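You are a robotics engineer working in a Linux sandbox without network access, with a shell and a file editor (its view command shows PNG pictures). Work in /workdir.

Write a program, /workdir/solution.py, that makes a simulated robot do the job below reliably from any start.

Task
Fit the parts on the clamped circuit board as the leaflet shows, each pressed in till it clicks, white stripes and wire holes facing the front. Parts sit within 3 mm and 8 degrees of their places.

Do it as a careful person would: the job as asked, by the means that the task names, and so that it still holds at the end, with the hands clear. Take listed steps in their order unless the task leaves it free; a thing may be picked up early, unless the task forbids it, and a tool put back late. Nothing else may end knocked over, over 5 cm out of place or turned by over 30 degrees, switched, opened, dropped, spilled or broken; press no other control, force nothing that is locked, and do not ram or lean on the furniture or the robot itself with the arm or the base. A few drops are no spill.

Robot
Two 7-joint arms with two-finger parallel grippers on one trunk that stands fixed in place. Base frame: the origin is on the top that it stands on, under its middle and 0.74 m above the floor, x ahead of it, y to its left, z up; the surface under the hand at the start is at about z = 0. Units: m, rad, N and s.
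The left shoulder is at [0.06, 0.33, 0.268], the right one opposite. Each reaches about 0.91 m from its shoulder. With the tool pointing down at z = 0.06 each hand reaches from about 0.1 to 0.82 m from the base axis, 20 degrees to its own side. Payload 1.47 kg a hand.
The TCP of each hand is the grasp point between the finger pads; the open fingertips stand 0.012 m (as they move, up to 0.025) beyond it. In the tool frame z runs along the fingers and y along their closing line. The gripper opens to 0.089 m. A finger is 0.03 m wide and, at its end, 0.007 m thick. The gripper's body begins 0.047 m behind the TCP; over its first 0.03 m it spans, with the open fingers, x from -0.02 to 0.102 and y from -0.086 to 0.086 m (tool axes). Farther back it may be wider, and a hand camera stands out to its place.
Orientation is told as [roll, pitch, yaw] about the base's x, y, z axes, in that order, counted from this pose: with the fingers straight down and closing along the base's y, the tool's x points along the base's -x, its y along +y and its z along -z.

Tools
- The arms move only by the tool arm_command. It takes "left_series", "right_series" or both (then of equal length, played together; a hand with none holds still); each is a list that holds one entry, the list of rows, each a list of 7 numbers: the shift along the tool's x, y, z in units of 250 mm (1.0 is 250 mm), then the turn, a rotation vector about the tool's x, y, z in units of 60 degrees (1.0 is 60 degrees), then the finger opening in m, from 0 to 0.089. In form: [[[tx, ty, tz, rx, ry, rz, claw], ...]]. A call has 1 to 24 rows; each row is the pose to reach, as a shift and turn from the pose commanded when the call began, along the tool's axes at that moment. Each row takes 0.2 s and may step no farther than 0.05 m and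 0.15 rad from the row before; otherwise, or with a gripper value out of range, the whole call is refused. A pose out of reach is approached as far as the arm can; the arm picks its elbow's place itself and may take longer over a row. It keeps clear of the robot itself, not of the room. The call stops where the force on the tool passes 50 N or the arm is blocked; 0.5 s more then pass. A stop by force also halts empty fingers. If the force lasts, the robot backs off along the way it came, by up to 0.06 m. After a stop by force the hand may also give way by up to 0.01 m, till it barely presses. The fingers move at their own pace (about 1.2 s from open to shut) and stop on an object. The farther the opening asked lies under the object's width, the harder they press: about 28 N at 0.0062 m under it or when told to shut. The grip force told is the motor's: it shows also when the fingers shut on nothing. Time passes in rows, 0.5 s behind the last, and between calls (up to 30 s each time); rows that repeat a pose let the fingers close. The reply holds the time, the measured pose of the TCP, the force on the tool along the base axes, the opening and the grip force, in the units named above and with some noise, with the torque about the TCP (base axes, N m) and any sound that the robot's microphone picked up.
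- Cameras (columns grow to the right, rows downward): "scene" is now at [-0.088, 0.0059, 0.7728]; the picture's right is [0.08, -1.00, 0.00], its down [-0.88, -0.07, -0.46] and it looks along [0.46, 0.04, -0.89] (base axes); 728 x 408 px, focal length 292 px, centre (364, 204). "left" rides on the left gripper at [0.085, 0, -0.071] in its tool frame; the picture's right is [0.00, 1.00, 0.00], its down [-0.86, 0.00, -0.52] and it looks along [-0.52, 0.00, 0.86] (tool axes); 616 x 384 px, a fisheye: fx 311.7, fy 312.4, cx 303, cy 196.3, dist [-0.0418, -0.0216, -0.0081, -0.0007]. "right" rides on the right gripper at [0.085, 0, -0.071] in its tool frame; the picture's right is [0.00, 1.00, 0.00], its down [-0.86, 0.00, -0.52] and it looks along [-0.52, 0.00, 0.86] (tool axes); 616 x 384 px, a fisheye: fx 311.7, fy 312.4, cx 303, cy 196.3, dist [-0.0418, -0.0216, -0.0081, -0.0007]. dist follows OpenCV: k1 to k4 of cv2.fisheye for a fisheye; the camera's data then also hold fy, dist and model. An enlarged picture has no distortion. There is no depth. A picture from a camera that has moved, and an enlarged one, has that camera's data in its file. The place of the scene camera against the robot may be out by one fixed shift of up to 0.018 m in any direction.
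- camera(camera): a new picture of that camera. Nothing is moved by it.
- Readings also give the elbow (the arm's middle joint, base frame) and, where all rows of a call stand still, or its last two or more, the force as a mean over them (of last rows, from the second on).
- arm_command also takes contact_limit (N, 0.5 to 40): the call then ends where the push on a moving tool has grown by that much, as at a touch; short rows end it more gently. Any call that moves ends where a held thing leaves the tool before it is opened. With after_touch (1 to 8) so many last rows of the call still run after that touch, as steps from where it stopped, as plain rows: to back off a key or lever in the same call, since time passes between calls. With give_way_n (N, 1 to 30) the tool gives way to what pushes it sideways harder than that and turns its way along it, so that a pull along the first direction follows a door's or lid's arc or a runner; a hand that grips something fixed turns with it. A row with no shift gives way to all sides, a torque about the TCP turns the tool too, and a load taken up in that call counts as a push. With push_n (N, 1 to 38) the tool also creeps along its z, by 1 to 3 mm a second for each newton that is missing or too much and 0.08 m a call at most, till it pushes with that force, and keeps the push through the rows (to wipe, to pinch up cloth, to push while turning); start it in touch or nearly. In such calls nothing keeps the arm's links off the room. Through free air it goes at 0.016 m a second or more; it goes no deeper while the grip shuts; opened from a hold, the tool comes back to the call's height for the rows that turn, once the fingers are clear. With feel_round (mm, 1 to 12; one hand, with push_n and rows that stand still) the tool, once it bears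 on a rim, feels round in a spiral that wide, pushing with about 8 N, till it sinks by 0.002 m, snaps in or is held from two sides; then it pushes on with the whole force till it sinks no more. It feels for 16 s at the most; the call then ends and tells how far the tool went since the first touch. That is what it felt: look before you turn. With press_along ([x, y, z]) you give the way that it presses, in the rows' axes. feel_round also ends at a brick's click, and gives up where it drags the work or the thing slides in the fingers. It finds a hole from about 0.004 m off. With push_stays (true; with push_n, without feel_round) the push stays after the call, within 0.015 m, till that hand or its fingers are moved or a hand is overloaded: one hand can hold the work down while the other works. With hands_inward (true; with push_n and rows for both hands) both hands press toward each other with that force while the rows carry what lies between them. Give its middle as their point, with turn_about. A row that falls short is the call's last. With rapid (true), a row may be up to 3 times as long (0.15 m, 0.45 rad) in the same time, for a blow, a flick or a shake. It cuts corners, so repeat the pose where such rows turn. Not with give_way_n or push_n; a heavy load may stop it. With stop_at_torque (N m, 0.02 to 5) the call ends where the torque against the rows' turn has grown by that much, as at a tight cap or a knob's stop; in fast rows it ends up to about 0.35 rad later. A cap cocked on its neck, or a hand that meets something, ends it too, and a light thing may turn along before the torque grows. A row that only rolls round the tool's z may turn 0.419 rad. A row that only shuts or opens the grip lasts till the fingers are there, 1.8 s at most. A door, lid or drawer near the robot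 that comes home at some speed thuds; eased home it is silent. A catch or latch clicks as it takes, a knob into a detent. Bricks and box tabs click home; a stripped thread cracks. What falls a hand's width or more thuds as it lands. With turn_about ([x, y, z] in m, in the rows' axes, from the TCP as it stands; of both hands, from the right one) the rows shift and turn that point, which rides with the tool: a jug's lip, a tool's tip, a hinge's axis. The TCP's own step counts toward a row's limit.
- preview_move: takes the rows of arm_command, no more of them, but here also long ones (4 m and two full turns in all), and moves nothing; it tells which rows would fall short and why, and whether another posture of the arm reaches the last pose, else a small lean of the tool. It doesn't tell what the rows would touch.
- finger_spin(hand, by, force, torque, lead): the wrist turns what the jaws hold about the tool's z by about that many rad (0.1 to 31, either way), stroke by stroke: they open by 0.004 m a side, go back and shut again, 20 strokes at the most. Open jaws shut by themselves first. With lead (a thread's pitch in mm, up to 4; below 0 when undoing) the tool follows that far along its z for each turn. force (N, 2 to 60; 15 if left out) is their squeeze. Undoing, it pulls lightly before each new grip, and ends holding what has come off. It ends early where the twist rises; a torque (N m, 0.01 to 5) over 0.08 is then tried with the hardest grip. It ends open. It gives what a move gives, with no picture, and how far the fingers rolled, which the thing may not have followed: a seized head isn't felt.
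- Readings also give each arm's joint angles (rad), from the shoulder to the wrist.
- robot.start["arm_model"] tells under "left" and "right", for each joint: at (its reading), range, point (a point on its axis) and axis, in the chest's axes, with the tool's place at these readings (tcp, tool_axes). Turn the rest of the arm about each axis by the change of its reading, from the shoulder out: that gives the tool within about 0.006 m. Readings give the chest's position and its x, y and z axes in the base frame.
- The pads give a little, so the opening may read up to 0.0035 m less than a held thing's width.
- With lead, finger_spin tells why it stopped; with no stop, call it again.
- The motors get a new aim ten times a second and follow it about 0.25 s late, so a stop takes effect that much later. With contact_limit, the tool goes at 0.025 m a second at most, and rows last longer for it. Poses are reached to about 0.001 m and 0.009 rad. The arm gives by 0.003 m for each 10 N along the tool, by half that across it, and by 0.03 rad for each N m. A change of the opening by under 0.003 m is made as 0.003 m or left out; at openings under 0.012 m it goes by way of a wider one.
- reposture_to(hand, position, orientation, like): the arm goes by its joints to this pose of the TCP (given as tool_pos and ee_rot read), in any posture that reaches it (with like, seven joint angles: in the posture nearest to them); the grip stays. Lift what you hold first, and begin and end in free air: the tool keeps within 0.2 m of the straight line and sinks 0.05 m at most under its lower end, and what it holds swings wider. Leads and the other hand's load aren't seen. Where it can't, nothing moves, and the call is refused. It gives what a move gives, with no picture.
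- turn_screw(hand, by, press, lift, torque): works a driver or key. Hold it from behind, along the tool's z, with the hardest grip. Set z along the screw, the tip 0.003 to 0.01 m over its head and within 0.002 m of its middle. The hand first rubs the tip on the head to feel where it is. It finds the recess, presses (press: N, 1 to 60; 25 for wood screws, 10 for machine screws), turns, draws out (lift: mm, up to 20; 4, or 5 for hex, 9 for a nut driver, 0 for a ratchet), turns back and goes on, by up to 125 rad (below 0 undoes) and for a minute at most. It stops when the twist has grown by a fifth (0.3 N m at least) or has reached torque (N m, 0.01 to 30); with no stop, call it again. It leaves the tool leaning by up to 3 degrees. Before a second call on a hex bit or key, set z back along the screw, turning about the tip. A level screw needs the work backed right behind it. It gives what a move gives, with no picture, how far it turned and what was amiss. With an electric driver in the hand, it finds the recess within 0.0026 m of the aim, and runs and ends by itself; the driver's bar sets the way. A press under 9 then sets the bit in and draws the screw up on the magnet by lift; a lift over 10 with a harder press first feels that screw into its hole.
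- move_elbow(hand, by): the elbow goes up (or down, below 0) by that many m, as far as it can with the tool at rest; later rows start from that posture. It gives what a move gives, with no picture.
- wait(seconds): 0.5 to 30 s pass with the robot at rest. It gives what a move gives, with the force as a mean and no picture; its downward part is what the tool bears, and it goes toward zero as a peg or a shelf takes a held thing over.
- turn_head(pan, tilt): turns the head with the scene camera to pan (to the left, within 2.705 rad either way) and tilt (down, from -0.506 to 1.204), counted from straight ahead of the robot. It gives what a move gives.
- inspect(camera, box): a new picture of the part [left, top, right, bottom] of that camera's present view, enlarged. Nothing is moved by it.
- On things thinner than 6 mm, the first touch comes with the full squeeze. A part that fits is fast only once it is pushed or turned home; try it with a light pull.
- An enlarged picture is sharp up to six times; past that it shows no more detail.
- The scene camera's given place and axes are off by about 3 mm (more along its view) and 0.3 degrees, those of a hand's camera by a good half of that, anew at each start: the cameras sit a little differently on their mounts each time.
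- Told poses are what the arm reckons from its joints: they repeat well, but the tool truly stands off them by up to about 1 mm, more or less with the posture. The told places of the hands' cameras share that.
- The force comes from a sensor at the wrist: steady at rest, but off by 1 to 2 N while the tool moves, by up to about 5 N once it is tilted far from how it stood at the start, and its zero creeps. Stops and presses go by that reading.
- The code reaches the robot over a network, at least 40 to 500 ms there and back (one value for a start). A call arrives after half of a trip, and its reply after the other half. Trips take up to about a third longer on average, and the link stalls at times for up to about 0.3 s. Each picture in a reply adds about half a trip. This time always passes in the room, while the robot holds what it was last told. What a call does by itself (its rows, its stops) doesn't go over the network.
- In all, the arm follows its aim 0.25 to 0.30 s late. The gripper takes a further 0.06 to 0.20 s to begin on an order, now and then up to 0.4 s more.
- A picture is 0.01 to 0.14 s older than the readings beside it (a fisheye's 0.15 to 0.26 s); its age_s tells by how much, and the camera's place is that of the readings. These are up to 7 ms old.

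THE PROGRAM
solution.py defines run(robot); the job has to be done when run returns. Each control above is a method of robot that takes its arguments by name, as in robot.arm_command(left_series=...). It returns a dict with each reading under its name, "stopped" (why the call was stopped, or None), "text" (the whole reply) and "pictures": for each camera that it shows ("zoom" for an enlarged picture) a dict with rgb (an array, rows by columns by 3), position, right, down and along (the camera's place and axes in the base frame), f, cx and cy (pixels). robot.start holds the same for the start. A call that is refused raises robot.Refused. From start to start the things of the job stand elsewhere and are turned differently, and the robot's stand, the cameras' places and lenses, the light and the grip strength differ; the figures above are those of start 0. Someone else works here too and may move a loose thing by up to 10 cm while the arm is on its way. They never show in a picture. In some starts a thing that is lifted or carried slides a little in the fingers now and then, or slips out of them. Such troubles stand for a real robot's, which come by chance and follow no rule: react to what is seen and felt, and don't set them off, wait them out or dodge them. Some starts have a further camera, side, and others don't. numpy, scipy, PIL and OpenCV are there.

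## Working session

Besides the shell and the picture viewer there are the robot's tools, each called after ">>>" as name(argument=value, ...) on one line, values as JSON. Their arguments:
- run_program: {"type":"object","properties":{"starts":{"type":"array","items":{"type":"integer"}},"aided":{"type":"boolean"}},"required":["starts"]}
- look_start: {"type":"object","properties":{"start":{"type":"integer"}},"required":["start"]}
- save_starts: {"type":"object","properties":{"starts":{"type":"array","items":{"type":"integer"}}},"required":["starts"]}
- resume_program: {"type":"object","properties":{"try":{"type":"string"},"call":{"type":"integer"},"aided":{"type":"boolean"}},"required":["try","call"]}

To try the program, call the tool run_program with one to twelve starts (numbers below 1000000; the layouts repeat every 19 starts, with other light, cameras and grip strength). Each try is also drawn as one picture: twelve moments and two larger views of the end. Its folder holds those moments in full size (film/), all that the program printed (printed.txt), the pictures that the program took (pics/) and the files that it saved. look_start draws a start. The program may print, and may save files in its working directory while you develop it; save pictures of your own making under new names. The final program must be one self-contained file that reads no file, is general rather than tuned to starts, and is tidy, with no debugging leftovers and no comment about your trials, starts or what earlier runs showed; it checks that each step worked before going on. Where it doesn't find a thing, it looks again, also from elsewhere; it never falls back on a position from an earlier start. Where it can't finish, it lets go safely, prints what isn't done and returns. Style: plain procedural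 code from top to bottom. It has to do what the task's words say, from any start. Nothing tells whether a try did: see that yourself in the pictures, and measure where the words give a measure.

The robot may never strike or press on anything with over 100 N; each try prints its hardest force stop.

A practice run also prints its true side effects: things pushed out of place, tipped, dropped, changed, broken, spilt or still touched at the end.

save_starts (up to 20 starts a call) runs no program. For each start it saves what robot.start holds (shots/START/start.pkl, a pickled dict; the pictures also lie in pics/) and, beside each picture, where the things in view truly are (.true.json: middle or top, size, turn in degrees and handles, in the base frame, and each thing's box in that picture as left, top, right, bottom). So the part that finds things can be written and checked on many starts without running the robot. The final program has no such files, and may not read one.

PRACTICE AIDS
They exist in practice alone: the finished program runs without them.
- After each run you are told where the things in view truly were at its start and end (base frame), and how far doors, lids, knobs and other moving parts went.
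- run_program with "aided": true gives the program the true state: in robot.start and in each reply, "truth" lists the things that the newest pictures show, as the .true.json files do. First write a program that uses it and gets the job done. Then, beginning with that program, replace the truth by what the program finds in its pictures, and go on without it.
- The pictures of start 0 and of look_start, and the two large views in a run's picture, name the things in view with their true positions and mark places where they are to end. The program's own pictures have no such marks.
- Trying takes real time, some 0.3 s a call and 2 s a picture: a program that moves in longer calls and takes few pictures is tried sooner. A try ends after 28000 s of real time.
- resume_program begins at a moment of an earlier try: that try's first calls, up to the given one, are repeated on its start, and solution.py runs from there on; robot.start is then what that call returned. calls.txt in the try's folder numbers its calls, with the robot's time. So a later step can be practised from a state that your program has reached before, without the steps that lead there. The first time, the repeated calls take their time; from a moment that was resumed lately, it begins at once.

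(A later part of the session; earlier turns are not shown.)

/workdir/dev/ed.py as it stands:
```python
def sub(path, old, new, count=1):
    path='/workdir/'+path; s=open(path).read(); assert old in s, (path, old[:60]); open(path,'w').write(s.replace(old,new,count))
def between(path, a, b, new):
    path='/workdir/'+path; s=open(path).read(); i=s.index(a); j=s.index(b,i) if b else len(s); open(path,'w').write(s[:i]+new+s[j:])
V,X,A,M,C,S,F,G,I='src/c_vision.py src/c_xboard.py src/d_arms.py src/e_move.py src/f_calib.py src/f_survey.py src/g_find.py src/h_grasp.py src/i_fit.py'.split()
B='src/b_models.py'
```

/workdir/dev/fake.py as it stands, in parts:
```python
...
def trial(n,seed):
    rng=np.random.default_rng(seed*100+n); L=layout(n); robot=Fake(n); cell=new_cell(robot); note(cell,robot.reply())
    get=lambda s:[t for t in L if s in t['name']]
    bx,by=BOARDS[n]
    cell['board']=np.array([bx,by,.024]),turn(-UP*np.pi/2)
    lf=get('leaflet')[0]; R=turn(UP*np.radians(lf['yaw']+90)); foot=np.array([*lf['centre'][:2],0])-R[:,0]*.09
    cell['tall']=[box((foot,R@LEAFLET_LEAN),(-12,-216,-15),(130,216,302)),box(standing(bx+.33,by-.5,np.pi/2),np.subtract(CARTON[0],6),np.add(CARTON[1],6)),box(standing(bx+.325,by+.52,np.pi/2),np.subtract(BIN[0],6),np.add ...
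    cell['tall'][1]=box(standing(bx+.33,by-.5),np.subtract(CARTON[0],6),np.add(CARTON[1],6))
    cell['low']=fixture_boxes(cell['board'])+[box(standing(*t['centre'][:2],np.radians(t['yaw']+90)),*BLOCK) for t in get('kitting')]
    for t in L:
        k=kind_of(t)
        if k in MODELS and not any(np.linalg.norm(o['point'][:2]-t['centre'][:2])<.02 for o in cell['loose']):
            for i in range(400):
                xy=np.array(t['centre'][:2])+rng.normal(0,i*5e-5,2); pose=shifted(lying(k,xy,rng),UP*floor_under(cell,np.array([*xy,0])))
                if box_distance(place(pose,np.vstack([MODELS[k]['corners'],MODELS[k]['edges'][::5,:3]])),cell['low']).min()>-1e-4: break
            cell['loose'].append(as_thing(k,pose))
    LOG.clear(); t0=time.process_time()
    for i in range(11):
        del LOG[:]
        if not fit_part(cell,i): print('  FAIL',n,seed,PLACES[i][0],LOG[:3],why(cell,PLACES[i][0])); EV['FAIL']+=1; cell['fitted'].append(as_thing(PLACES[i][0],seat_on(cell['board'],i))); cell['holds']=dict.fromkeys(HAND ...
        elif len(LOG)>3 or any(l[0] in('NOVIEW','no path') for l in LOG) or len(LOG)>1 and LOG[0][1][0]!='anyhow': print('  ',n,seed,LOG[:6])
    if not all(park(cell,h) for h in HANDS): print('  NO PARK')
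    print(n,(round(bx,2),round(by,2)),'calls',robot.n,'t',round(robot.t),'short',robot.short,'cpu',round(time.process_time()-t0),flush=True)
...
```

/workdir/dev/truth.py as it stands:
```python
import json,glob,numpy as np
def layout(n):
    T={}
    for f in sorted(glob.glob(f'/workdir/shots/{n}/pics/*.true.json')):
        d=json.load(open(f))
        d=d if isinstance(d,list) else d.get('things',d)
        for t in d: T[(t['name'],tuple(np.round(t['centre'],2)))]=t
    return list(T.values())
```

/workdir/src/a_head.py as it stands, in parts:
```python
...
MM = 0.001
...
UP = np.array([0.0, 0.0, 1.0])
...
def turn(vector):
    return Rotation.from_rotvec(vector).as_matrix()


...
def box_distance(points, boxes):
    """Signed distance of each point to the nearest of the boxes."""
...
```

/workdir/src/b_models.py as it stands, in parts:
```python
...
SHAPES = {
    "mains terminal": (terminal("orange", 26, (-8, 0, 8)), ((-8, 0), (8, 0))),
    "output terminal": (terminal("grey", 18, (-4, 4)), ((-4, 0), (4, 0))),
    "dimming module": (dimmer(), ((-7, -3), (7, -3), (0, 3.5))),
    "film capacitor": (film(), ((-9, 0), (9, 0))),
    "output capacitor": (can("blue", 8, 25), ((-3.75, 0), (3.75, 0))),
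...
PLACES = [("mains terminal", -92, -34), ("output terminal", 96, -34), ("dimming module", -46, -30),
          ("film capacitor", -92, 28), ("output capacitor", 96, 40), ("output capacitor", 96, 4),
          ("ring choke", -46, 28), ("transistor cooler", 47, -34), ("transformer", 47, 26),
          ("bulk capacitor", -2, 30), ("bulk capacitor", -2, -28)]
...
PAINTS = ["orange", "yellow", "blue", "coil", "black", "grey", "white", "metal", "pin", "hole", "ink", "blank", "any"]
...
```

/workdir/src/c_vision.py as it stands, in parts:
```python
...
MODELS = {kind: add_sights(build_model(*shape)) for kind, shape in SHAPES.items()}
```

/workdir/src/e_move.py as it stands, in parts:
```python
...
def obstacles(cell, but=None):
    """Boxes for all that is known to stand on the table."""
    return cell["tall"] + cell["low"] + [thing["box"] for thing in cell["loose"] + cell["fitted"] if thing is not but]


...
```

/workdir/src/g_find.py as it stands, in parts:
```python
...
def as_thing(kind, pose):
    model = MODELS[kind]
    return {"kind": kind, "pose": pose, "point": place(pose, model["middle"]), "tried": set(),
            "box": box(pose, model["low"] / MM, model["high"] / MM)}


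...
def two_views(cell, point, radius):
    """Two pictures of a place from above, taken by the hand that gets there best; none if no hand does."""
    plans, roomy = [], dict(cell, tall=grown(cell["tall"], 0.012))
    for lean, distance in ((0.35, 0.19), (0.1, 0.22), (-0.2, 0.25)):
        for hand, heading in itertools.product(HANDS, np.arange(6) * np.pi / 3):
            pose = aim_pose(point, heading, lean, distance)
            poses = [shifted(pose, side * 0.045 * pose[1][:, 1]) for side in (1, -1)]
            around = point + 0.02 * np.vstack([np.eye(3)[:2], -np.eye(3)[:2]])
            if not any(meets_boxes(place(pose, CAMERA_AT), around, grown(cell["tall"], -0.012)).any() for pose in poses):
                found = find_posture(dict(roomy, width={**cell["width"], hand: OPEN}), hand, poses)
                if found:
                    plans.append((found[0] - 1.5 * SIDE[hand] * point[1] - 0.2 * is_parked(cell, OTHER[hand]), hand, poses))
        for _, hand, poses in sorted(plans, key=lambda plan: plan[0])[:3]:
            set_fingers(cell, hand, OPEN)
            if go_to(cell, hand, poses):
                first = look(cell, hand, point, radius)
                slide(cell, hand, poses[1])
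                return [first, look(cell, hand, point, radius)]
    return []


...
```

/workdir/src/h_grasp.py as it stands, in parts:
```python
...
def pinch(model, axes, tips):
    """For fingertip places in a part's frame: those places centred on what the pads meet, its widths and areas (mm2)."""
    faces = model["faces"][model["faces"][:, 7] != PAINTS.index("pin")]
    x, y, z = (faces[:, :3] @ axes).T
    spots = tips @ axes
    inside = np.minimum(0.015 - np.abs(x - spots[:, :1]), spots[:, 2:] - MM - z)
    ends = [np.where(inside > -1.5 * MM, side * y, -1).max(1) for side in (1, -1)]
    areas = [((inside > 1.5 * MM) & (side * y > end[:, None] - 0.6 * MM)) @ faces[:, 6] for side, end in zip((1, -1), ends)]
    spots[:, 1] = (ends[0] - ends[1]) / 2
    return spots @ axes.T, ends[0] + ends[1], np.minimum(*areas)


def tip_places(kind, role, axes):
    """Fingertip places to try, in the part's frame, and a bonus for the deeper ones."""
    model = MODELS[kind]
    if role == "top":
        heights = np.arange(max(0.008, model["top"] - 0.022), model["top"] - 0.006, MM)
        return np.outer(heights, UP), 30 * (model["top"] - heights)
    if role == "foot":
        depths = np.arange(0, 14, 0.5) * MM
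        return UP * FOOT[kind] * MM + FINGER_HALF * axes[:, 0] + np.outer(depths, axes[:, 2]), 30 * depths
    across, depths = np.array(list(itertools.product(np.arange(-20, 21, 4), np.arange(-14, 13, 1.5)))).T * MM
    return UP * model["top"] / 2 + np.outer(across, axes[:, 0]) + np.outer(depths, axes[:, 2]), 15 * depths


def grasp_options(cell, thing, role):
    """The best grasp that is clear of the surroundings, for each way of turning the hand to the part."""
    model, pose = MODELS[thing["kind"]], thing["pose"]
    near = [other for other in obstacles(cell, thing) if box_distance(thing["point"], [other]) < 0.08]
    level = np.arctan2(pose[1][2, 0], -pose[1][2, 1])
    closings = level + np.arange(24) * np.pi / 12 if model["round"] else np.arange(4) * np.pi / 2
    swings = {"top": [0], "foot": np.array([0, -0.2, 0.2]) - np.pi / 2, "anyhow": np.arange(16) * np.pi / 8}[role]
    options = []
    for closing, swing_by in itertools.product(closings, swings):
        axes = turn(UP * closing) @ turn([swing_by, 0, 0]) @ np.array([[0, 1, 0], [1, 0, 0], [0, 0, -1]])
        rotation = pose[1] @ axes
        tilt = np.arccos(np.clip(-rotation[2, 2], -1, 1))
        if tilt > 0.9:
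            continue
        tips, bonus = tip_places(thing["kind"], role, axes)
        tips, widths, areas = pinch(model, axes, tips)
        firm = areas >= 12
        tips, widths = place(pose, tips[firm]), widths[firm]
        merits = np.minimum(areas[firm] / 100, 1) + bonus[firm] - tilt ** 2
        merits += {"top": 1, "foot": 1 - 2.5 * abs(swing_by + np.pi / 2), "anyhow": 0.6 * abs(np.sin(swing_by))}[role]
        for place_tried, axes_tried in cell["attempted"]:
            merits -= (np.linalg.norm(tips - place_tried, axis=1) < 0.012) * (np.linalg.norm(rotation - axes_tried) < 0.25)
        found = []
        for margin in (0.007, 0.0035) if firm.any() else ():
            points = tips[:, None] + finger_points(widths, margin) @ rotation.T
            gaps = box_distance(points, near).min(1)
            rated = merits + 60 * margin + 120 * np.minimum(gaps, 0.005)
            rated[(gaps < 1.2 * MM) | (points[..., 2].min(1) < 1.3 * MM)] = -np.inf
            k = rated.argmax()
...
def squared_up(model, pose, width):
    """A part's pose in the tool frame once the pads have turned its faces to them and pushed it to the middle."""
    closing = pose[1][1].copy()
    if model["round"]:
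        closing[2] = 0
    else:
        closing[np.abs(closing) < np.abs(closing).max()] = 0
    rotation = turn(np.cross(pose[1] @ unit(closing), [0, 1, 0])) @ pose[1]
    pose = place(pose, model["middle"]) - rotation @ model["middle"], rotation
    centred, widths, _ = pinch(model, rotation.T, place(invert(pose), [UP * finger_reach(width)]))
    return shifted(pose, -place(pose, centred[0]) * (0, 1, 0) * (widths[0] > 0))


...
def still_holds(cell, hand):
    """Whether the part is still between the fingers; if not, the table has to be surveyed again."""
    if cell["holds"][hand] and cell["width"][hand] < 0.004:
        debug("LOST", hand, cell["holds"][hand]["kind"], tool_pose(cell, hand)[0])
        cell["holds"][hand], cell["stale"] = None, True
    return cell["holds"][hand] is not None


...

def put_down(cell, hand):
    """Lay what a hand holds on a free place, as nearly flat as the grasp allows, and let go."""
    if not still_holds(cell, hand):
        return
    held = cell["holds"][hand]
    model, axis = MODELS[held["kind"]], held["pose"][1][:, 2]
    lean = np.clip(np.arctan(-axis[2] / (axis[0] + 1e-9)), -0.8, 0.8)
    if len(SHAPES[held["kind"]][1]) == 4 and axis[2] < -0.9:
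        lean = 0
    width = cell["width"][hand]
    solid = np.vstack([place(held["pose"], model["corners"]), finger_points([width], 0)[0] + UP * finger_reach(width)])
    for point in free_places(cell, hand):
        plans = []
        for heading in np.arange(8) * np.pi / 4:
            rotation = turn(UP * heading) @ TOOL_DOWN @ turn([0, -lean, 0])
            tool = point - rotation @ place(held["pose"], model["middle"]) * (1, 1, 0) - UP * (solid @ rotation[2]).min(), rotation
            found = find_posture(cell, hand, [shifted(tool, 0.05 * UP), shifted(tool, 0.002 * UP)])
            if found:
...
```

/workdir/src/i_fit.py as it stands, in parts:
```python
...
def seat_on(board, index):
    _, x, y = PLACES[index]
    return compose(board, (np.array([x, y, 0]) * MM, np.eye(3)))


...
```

```bash
cd /workdir/dev; export OMP_NUM_THREADS=1 OPENBLAS_NUM_THREADS=1; python - <<'EOF'
from ed import *
sub(G,'''    faces = model["faces"][model["faces"][:, 7] != PAINTS.index("pin")]
    x, y, z''','''    faces = model["faces"]
    bearing = faces[:, 6] * (faces[:, 7] != PAINTS.index("pin"))
    x, y, z''')
sub(G,'0.6 * MM)) @ faces[:, 6] for','0.6 * MM)) @ bearing for')
between(G,'def grasp_options','        tips, bonus = tip_places','''def grasp_attitudes(model, pose, role):
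    """Ways of turning the hand to a part, as the tool's axes in the part's frame, each with its merit."""
    level = np.arctan2(pose[1][2, 0], -pose[1][2, 1])
    rolls = [turn(UP * roll) for roll in (level + np.arange(24) * np.pi / 12 if model["round"] else np.arange(4) * np.pi / 2)]
    from_top = np.array([[0, 1, 0], [1, 0, 0], [0, 0, -1]])
    if role == "top":
        return [(roll @ from_top, 1) for roll in rolls]
    if role == "foot":
        return [(roll @ turn([slant - np.pi / 2, 0, 0]) @ from_top, 1 - 2.5 * abs(slant)) for roll in rolls for slant in (0, -0.2, 0.2)]
    angles = np.arange(16) * np.pi / 8
    across = [(roll @ turn([angle, 0, 0]) @ from_top, 0.6 * abs(np.sin(angle))) for roll in rolls for angle in angles]
    return across + [(turn(UP * (angle + level * model["round"])) @ turn([0, way, 0]) @ from_top, 0)
                     for angle in angles for way in (np.pi / 2, -np.pi / 2)]


def grasp_options(cell, thing, role):
    """The best grasp that is clear of the surroundings, for each way of turning the hand to the part."""
    model, pose = MODELS[thing["kind"]], thing["pose"]
    near = [other for other in obstacles(cell, thing) if box_distance(thing["point"], [other]) < 0.08]
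    options = []
    for axes, merit in grasp_attitudes(model, pose, role):
        rotation = pose[1] @ axes
        tilt = np.arccos(np.clip(-rotation[2, 2], -1, 1))
        if tilt > 0.9:
            continue
''')
between(G,'        merits = np.minimum(areas','        for place_tried','''        merits = merit + np.minimum(areas[firm] / 100, 1) + bonus[firm] - tilt ** 2
''')
sub(G,'np.arange(-20, 21, 4), np.arange(-14, 13, 1.5)','np.arange(-21, 22, 3), np.arange(-14, 13, 1.5)')
between(G,'def put_down','    width = cell["width"][hand]','''def resting_lean(held):
    """How far to lean the tool about its closing line for a held part to rest on a side, or on four pins."""
    rotation = held["pose"][1]
    if MODELS[held["kind"]]["round"]:
        sides = [np.cross(rotation[:, 2], [0, 1, 0]) if abs(rotation[1, 2]) < 0.5 else UP]
    else:
        sides = [side for side in rotation.T[:2] if abs(side[1]) < 0.5]
    sides += [-side for side in sides] + [-rotation[:, 2]] * (len(SHAPES[held["kind"]][1]) == 4 and abs(rotation[1, 2]) < 0.5)
    return np.clip(min((np.arctan2(side[0], side[2]) for side in sides), key=abs), -0.8, 0.8)


def put_down(cell, hand):
    """Lay what a hand holds on a free place, as nearly flat as the grasp allows, and let go."""
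    if not still_holds(cell, hand):
        return
    held = cell["holds"][hand]
    model, lean = MODELS[held["kind"]], resting_lean(held)
''')
sub(G,'''    closing = pose[1][1].copy()
    if model["round"]:''','''    closing = pose[1][1].copy()
    if model["round"] and abs(closing[2]) < 0.7:''')
sub(F,'((0.35, 0.19), (0.1, 0.22), (-0.2, 0.25))','((0.35, 0.19), (0.1, 0.22), (0.7, 0.2), (-0.2, 0.25), (1.0, 0.22))')
K='dev/fake.py'
sub(K,"""        if not fit_part""","""        if not any(t['kind']==PLACES[i][0] for t in cell['loose']): print('  absent',PLACES[i][0]); cell['fitted'].append(as_thing(PLACES[i][0],seat_on(cell['board'],i))); continue
        if not fit_part""")
EOF
(timeout 550 python fake.py 0 "range(0,10)" > /tmp/f0.txt 2>&1 &  timeout 550 python fake.py 0 "range(10,19)" > /tmp/f1.txt 2>&1; wait); cat /tmp/f0.txt /tmp/f1.txt | sed 's/array//g; s/  */ /g' | cut -c1-400
```

```text
0 (0.38, 0) calls 349 t 546 short [] cpu 9
1 (0.38, 0.15) calls 364 t 586 short [] cpu 9
2 (0.38, -0.15) calls 317 t 500 short [] cpu 8
 3 0 [('output capacitor', ('anyhow', 'left', ([ 0.17 , -0.058, 0.003]))), ('put down', ('left', ([0.395, 0.38 , 0.028]))), ('output capacitor', ('anyhow', 'right', ([ 0.364, -0.153, 0.007]))), ('put down', ('right', ([ 0.38 , -0.48 , 0.032]))), ('output capacitor', ('foot', 'left', ([0.364, 0.38 , 0.002])))]
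3 (0.28, -0.05) calls 377 t 591 short [] cpu 12
 absent bulk capacitor
4 (0.38, 0.15) calls 321 t 507 short [] cpu 8
5 (0.28, 0.1) calls 386 t 614 short [] cpu 12
 6 0 [('output capacitor', ('anyhow', 'left', ([ 0.229, -0.392, 0.007]))), ('put down', ('left', ([ 0.32 , -0.421, 0.031]))), ('output capacitor', ('anyhow', 'left', ([ 0.19 , -0.248, 0.015]))), ('put down', ('left', ([ 0.168, -0.077, 0.035]))), ('output capacitor', ('foot', 'right', ([ 0.32 , -0.436, 0.007])))]
Traceback (most recent call last):
 File "/workdir/dev/fake.py", line 94, in <module>
 for n in eval(sys.argv[2]): trial(n,seed)
 ~~~~~^^^^^^^^
 File "/workdir/dev/fake.py", line 88, in trial
 if not fit_part(cell,i): print(' FAIL',n,seed,PLACES[i][0],LOG[:3],why(cell,PLACES[i][0])); EV['FAIL']+=1; cell['fitted'].append(as_thing(PLACES[i][0],seat_on(cell['board'],i))); cell['holds']=dict.fromkeys(HANDS); cell['loose'].remove if 0 else forget(cell,[t for t in cell['loose'] if t['kind']==PLACES[i][0]][0])
 ~~~~~~~~^^^^^^^^
 File "/workdir/src/i_fit.py", line 170, in fit_part
 put_down(cell, hand)
 ~~~~~~~~^^^^^^^^^^^^
 File "/workdir/src/h_grasp.py", line 232, in put_down
 model, lean = MODELS[held["kind"]], resting_lean(held)
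 ~~~~~~~~~~~~^^^^^^
 File "/workdir/src/h_grasp.py", line 223, in resting_lean
 sides += [-side for side in sides] + [-rotation[:, 2]] * (len(SHAPES[held["kind"]][1]) == 4 and abs(rotation[1, 2]) < 0.5)
 ~~~~~~~~~~~~~~~~~~^~~~~~~~~~~~~~~~~~~~~~~~~~~~~~~~~~~~~~~~~~~~~~~~~~~~~~~~~~~~~~~~~~~
TypeError: can't multiply sequence by non-int of type 'numpy.bool'
Traceback (most recent call last):
 File "/workdir/dev/fake.py", line 94, in <module>
 for n in eval(sys.argv[2]): trial(n,seed)
 ~~~~~^^^^^^^^
 File "/workdir/dev/fake.py", line 88, in trial
 if not fit_part(cell,i): print(' FAIL',n,seed,PLACES[i][0],LOG[:3],why(cell,PLACES[i][0])); EV['FAIL']+=1; cell['fitted'].append(as_thing(PLACES[i][0],seat_on(cell['board'],i))); cell['holds']=dict.fromkeys(HANDS); cell['loose'].remove if 0 else forget(cell,[t for t in cell['loose'] if t['kind']==PLACES[i][0]][0])
 ~~~~~~~~^^^^^^^^
 File "/workdir/src/i_fit.py", line 170, in fit_part
 put_down(cell, hand)
 ~~~~~~~~^^^^^^^^^^^^
 File "/workdir/src/h_grasp.py", line 232, in put_down
 model, lean = MODELS[held["kind"]], resting_lean(held)
 ~~~~~~~~~~~~^^^^^^
 File "/workdir/src/h_grasp.py", line 223, in resting_lean
 sides += [-side for side in sides] + [-rotation[:, 2]] * (len(SHAPES[held["kind"]][1]) == 4 and abs(rotation[1, 2]) < 0.5)
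 ~~~~~~~~~~~~~~~~~~^~~~~~~~~~~~~~~~~~~~~~~~~~~~~~~~~~~~~~~~~~~~~~~~~~~~~~~~~~~~~~~~~~~
TypeError: can't multiply sequence by non-int of type 'numpy.bool'
```

```bash
cd /workdir; wc -l src/*.py; cat build.sh; grep -n "resting_lean" -A22 src/h_grasp.py | head -80
```

```text
   94 src/a_head.py
  154 src/b_models.py
  295 src/c_vision.py
   56 src/c_xboard.py
  150 src/d_arms.py
  193 src/e_move.py
   31 src/f_calib.py
  244 src/f_survey.py
  139 src/g_find.py
  254 src/h_grasp.py
  203 src/i_fit.py
 1813 total
#!/bin/bash
# build.sh final | build.sh WALL_LIMIT [STOP_AT [RESUME.pkl]]
cd /workdir
if [ "$1" = final ]; then cat src/*.py | grep -v '^\s*debug(' > solution.py
else { cat src/*.py dev/dbg.py dev/guard.py; echo "WALL_LIMIT, STOP_AT, RESUME = ${1:-1800}, ${2:-99}, '$3'"; } > solution.py; fi
python -c "import solution" && python -m pyflakes solution.py 2>/dev/null; wc -l solution.py
216:def resting_lean(held):
217-    """How far to lean the tool about its closing line for a held part to rest on a side, or on four pins."""
218-    rotation = held["pose"][1]
219-    if MODELS[held["kind"]]["round"]:
220-        sides = [np.cross(rotation[:, 2], [0, 1, 0]) if abs(rotation[1, 2]) < 0.5 else UP]
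221-    else:
222-        sides = [side for side in rotation.T[:2] if abs(side[1]) < 0.5]
223-    sides += [-side for side in sides] + [-rotation[:, 2]] * (len(SHAPES[held["kind"]][1]) == 4 and abs(rotation[1, 2]) < 0.5)
224-    return np.clip(min((np.arctan2(side[0], side[2]) for side in sides), key=abs), -0.8, 0.8)
225-
226-
227-def put_down(cell, hand):
228-    """Lay what a hand holds on a free place, as nearly flat as the grasp allows, and let go."""
229-    if not still_holds(cell, hand):
230-        return
231-    held = cell["holds"][hand]
232:    model, lean = MODELS[held["kind"]], resting_lean(held)
233-    width = cell["width"][hand]
234-    solid = np.vstack([place(held["pose"], model["corners"]), finger_points([width], 0)[0] + UP * finger_reach(width)])
235-    for point in free_places(cell, hand):
236-        plans = []
237-        for heading in np.arange(8) * np.pi / 4:
238-            rotation = turn(UP * heading) @ TOOL_DOWN @ turn([0, -lean, 0])
239-            tool = point - rotation @ place(held["pose"], model["middle"]) * (1, 1, 0) - UP * (solid @ rotation[2]).min(), rotation
240-            found = find_posture(cell, hand, [shifted(tool, 0.05 * UP), shifted(tool, 0.002 * UP)])
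241-            if found:
242-                plans.append((found[0], tool))
243-        tool = min(plans, key=lambda plan: plan[0])[1] if plans else None
244-        if tool and go_to(cell, hand, [shifted(tool, 0.05 * UP), shifted(tool, 0.002 * UP)]):
245-            slide(cell, hand, shifted(tool, 0.012 * UP))
246-            slide(cell, hand, shifted(tool, -0.003 * UP), step=0.003, contact_limit=4)
247-            cell["loose"].append(dict(as_thing(held["kind"], compose(tool, held["pose"])), point=point + 0.012 * UP))
248-            break
249-    else:
250-        tool = tool_pose(cell, hand)
251-        slide(cell, hand, shifted(tool, -UP * tool[0][2]), step=0.01, contact_limit=4)
252-        cell["stale"] = True
253-    debug("put down", hand, tool[0])
254-    let_go(cell, hand, width + 0.014)
```

```bash
cd /workdir; python - <<'E'
import re
p='src/h_grasp.py'
s=open(p).read()
s=s.replace("""    sides += [-side for side in sides] + [-rotation[:, 2]] * (len(SHAPES[held["kind"]][1]) == 4 and abs(rotation[1, 2]) < 0.5)
""","""    sides += [-side for side in sides]
    if len(SHAPES[held["kind"]][1]) == 4 and abs(rotation[1, 2]) < 0.5:
        sides.append(-rotation[:, 2])
""")
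open(p,'w').write(s)
E
export OMP_NUM_THREADS=1 OPENBLAS_NUM_THREADS=1; cd dev; (python fake.py 1 "range(0,10)" > /tmp/f1a.txt 2>&1 &) ; (python fake.py 1 "range(10,19)" > /tmp/f1b.txt 2>&1 &) ; cd ..; cat src/a_head.py src/b_models.py
```

```text
"""Fit eleven through-hole parts on the clamped board, in the leaflet's order.

A lying part is taken by its pin end with one hand and passed to the other hand,
which takes it by its top. Poses come from fitting shape models to pictures.
A pose is a pair (position, rotation matrix); lengths are in m unless marked mm.
"""
import itertools

import cv2
import numpy as np
from scipy.optimize import least_squares
from scipy.sparse import csr_matrix
from scipy.spatial import ConvexHull
from scipy.spatial.transform import Rotation

MM = 0.001
HANDS = ("left", "right")
OTHER = {"left": "right", "right": "left"}
SIDE = {"left": 1, "right": -1}
UP = np.array([0.0, 0.0, 1.0])
TOOL_DOWN = np.diag([-1.0, 1.0, -1.0])


# ---------------------------------------------------------------- geometry

def turn(vector):
    return Rotation.from_rotvec(vector).as_matrix()


def turn_between(first, second):
    """Rotation vector, in the outer frame, that takes one rotation to the other."""
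    return Rotation.from_matrix(second @ np.swapaxes(first, -1, -2)).as_rotvec()


def unit(vector):
    vector = np.asarray(vector, float)
    return vector / (np.linalg.norm(vector, axis=-1, keepdims=True) + 1e-12)


def axes_from(x, z):
    """Rotation with the given z axis and its x axis as near to x as can be."""
    z = unit(z)
    x = unit(x - z * np.dot(x, z))
    return np.stack([x, np.cross(z, x), z], 1)


def compose(outer, inner):
    return outer[0] + outer[1] @ inner[0], outer[1] @ inner[1]


def invert(pose):
    return -pose[1].T @ pose[0], pose[1].T


def place(pose, points):
    return np.asarray(points) @ pose[1].T + pose[0]


def shifted(pose, by):
    return pose[0] + by, pose[1]


def box(pose, low, high):
    """Obstacle (middle, axes, half sizes) that spans low..high (mm) in a pose's frame."""
    low, high = np.array(low) * MM, np.array(high) * MM
    return place(pose, (low + high) / 2), pose[1], (high - low) / 2


def grown(boxes, margin):
    return [(middle, axes, half + margin) for middle, axes, half in boxes]


def box_distance(points, boxes):
    """Signed distance of each point to the nearest of the boxes."""
    nearest = np.full(points.shape[:-1], 1.0)
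    for middle, axes, half in boxes:
        over = np.abs((points - middle) @ axes) - half
        outside = np.sqrt((np.maximum(over, 0) ** 2).sum(-1))
        nearest = np.minimum(nearest, outside + np.minimum(over.max(-1), 0))
    return nearest


def corners_of(low, high):
    return np.array(list(itertools.product(*zip(low, high)))) * MM


def meets_boxes(eye, points, boxes):
    """Which of the rays from an eye through the points meet one of the boxes."""
    met = np.zeros(points.shape[:-1], bool)
    for middle, axes, half in boxes:
        start, rate = (eye - middle) @ axes, (points - eye) @ axes + 1e-9
        near, far = (-half * np.sign(rate) - start) / rate, (half * np.sign(rate) - start) / rate
        met |= np.maximum(near.max(-1), 0) < far.min(-1)
    return met


# ---------------------------------------------------------------- shapes of the parts
# A part's frame (mm): the origin is the middle of its underside, z is up and its front faces -y.

def block(paint, low, high, bevel=0.0):
    """A convex solid (paint, corner points): a box with bevelled edges."""
    middle, half = (np.array(high) + low) / 2, (np.array(high) - low) / 2
    return paint, np.array([middle + sign * (half - bevel + bevel * axis)
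                            for sign in itertools.product((-1, 1), repeat=3) for axis in np.eye(3)])


def barrel(paint, profile, x=0.0, y=0.0, angles=np.arange(0, 360, 11.25)):
    """A convex solid of revolution about z, from its (radius, height) profile."""
    angles = np.radians(angles)
    return paint, np.array([(x + r * np.sin(a), y - r * np.cos(a), z) for r, z in profile for a in angles])


def lettering(top, inked, blank):
    """Strips (from x, to x) of a part's top that are printed on, and strips that are not."""
    return [block(paint, (a, -2, top - 1), (b, 2, top + 0.15))
            for paint, strips in (("ink", inked), ("blank", blank)) for a, b in strips]


def terminal(paint, length, screws):
    solids = [block(paint, (-length / 2, -7, 0), (length / 2, 7, 17), 0.8)]
    for x in screws:
        solids += [barrel("any", ((2.8, 16), (2.8, 17.3)), x, angles=np.arange(0, 360, 30)),
                   block("hole", (x - 2.6, -7.3, 3), (x + 2.6, -6, 10))]
    return solids


def can(paint, radius, height):
    return [barrel(paint, ((radius - 0.8, 0), (radius, 0.8), (radius, height - 0.8), (radius - 0.8, height))),
            barrel("any", ((radius - 2, height - 1), (radius - 2, height + 0.3))),
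            barrel("white", ((radius + 0.1, 1), (radius + 0.1, height - 0.7), (radius - 0.7, height + 0.1),
                             (radius - 2.2, height + 0.1)), angles=np.linspace(-33, 33, 7))]


def choke():
    ring = [barrel("coil", ((12, -6.3), (12.5, -5.8), (12.5, 5.8), (12, 6.3))),
            barrel("any", ((5.6, -6.5), (5.6, 6.5)), angles=np.arange(0, 360, 30))]
    return ([block("black", (-14, -10, 0), (14, 10, 4), 0.7)]
            + [(paint, points[:, [0, 2, 1]] + (0, 0, 15.8)) for paint, points in ring])


def cooler():
    return ([block("metal", (-17, -3, 0), (17, 0, 30), 0.4), block("black", (-8.5, -8, 2), (8.5, -2, 20))]
            + [block("metal", (x - 0.7, -1, 0), (x + 0.7, 8, 30)) for x in np.linspace(-16.4, 16.4, 7)])


def transformer():
    return [block("black", (-19, -16, 0), (19, 16, 2.6), 0.8), block("black", (-19, -7, 2), (19, 7, 28), 1),
            block("yellow", (-13, -15, 6), (13, 15, 24), 1.5), block("white", (-15, -5, 27), (15, 5, 28.2)),
            *lettering(28.2, [(3.5, 6)], [(-6, -3.5)])]


def dimmer():
    return [block("white", (-11, -7.5, 0), (11, 7.5, 18), 0.55), *lettering(18, [(-1.3, 0.1), (6.7, 8)], [(-6, -4)])]


def film():
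    return [block("yellow", (-13, -6, 0), (13, 6, 20), 0.6), *lettering(20, [(0.4, 1.6)], [(-2.7, -0.9)])]


SHAPES = {
    "mains terminal": (terminal("orange", 26, (-8, 0, 8)), ((-8, 0), (8, 0))),
    "output terminal": (terminal("grey", 18, (-4, 4)), ((-4, 0), (4, 0))),
    "dimming module": (dimmer(), ((-7, -3), (7, -3), (0, 3.5))),
    "film capacitor": (film(), ((-9, 0), (9, 0))),
    "output capacitor": (can("blue", 8, 25), ((-3.75, 0), (3.75, 0))),
    "ring choke": (choke(), ((-9, -5), (9, -5), (-9, 5), (9, 5))),
    "transistor cooler": (cooler(), ((-12, 3), (12, 3), (0, -4))),
    "transformer": (transformer(), ((-12, -11), (12, -11), (-6, 11), (6, 11))),
    "bulk capacitor": (can("black", 11, 35), ((-5, 0), (5, 0))),
}
# How far up from its underside (mm) the fingers reach that hold a part by its foot.
FOOT = {"mains terminal": 6.5, "output terminal": 6.5, "dimming module": 7, "film capacitor": 8, "output capacitor": 10,
        "ring choke": 7, "transistor cooler": 12, "transformer": 11, "bulk capacitor": 15}
PLACES = [("mains terminal", -92, -34), ("output terminal", 96, -34), ("dimming module", -46, -30),
          ("film capacitor", -92, 28), ("output capacitor", 96, 40), ("output capacitor", 96, 4),
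          ("ring choke", -46, 28), ("transistor cooler", 47, -34), ("transformer", 47, 26),
          ("bulk capacitor", -2, 30), ("bulk capacitor", -2, -28)]
HOLES = np.array([(x + dx, y + dy, 0) for kind, x, y in PLACES for dx, dy in SHAPES[kind][1]]) * MM
BOARD_TOP = 0.024
PIN_LENGTH = 6.0
PAINTS = ["orange", "yellow", "blue", "coil", "black", "grey", "white", "metal", "pin", "hole", "ink", "blank", "any"]
EDGE_WEIGHTS = {"pin": 1.8, "metal": 0.4, "coil": 0.5, "hole": 1.5, "ink": 0.0, "blank": 0.0}


def sample_solid(paint, points):
    """Samples along the edges and over the faces of a convex solid, and its bounding planes."""
    hull = ConvexHull(points * MM)
    normals, edges, faces = hull.equations[:, :3], [], []
    random = np.random.default_rng(0)
    for face, (corners, neighbours) in enumerate(zip(hull.points[hull.simplices], hull.neighbors)):
        for k, other in enumerate(neighbours):
            if other > face and normals[face] @ normals[other] < 0.9999:
                a, b = np.delete(corners, k, 0)
                length = np.linalg.norm(b - a) / MM
                count = max(1, round(length))
                edges += [(*(a + (b - a) * (i + 0.5) / count), *unit(b - a), *normals[face], *normals[other],
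                           length / count * EDGE_WEIGHTS.get(paint, 1)) for i in range(count)]
        area = np.linalg.norm(np.cross(corners[1] - corners[0], corners[2] - corners[0])) / 2 / MM ** 2
        patch = 0.4 if np.ptp(points, axis=0).max() < 8 else 4.0
        faces += [(*(share @ corners), *normals[face], patch, PAINTS.index(paint))
                  for share in random.dirichlet((1, 1, 1), int(area / patch + random.random()))]
    return np.array(edges), np.array(faces).reshape(-1, 8), np.unique(hull.equations.round(7), axis=0)


def build_model(solids, pins=()):
    spikes = [barrel("pin", ((0.7, 0), (0.7, 1.5 - PIN_LENGTH), (0.2, -PIN_LENGTH)), x, y, np.arange(0, 360, 36))
              for x, y in pins]
    edges, faces, planes = zip(*(sample_solid(*solid) for solid in solids + spikes))
    corners = np.vstack([points for _, points in solids + spikes]) * MM
    return {"edges": np.vstack(edges), "faces": np.vstack(faces), "planes": np.vstack(planes[:len(solids)]),
            "firsts": np.cumsum([0] + [len(group) for group in planes[:len(solids) - 1]]),
            "corners": corners[ConvexHull(corners).vertices], "middle": (corners.min(0) + corners.max(0)) / 2,
            "low": corners.min(0), "high": corners.max(0), "top": corners[:, 2].max(), "round": len(solids[0][1]) > 24}


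def is_hidden(model, points, eye):
    """Which of the points have one of the model's solids between them and the eye."""
    normals, offsets = model["planes"][:, :3], model["planes"][:, 3] + 0.08 * MM
    outside = points @ normals.T + offsets
    rate = eye @ normals.T + offsets - outside
    crossing = -outside / np.where(rate == 0, 1e-12, rate)
    enters = np.maximum.reduceat(np.where(rate < 0, crossing, 0), model["firsts"], 1)
    leaves = np.minimum.reduceat(np.where(rate >= 0, crossing, 1), model["firsts"], 1)
    return (np.maximum(enters, 0) < leaves).any(1)


def visible_edges(model, eye):
    """Points, directions and lengths (mm; creases count less) of the edge samples seen from an eye."""
    edges = model["edges"]
    rays = unit(eye - edges[:, :3])
    first, second = (edges[:, 6:9] * rays).sum(1), (edges[:, 9:12] * rays).sum(1)
    bend = (edges[:, 6:9] * edges[:, 9:12]).sum(1)
    outline = first * second < 0
    crease = (first > 0) & (second > 0) & (bend < 0.75)
    weight = edges[:, 12] * np.linalg.norm(np.cross(edges[:, 3:6], rays), axis=1)
    weight *= outline + crease * np.where(bend < 0.3, 0.6, 0.25)
    edges, weight = edges[weight > 0.02], weight[weight > 0.02]
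    seen = ~is_hidden(model, edges[:, :3], eye)
    return edges[seen, :3], edges[seen, 3:6], weight[seen]


def visible_faces(model, eye):
    """Points, paints and apparent areas (mm2) of the face samples seen from an eye."""
    faces = model["faces"]
    facing = (faces[:, 3:6] * unit(eye - faces[:, :3])).sum(1)
    faces, facing = faces[facing > 0.15], facing[facing > 0.15]
    seen = ~is_hidden(model, faces[:, :3], eye)
    return faces[seen, :3], faces[seen, 7].astype(int), (faces[:, 6] * facing)[seen]
```

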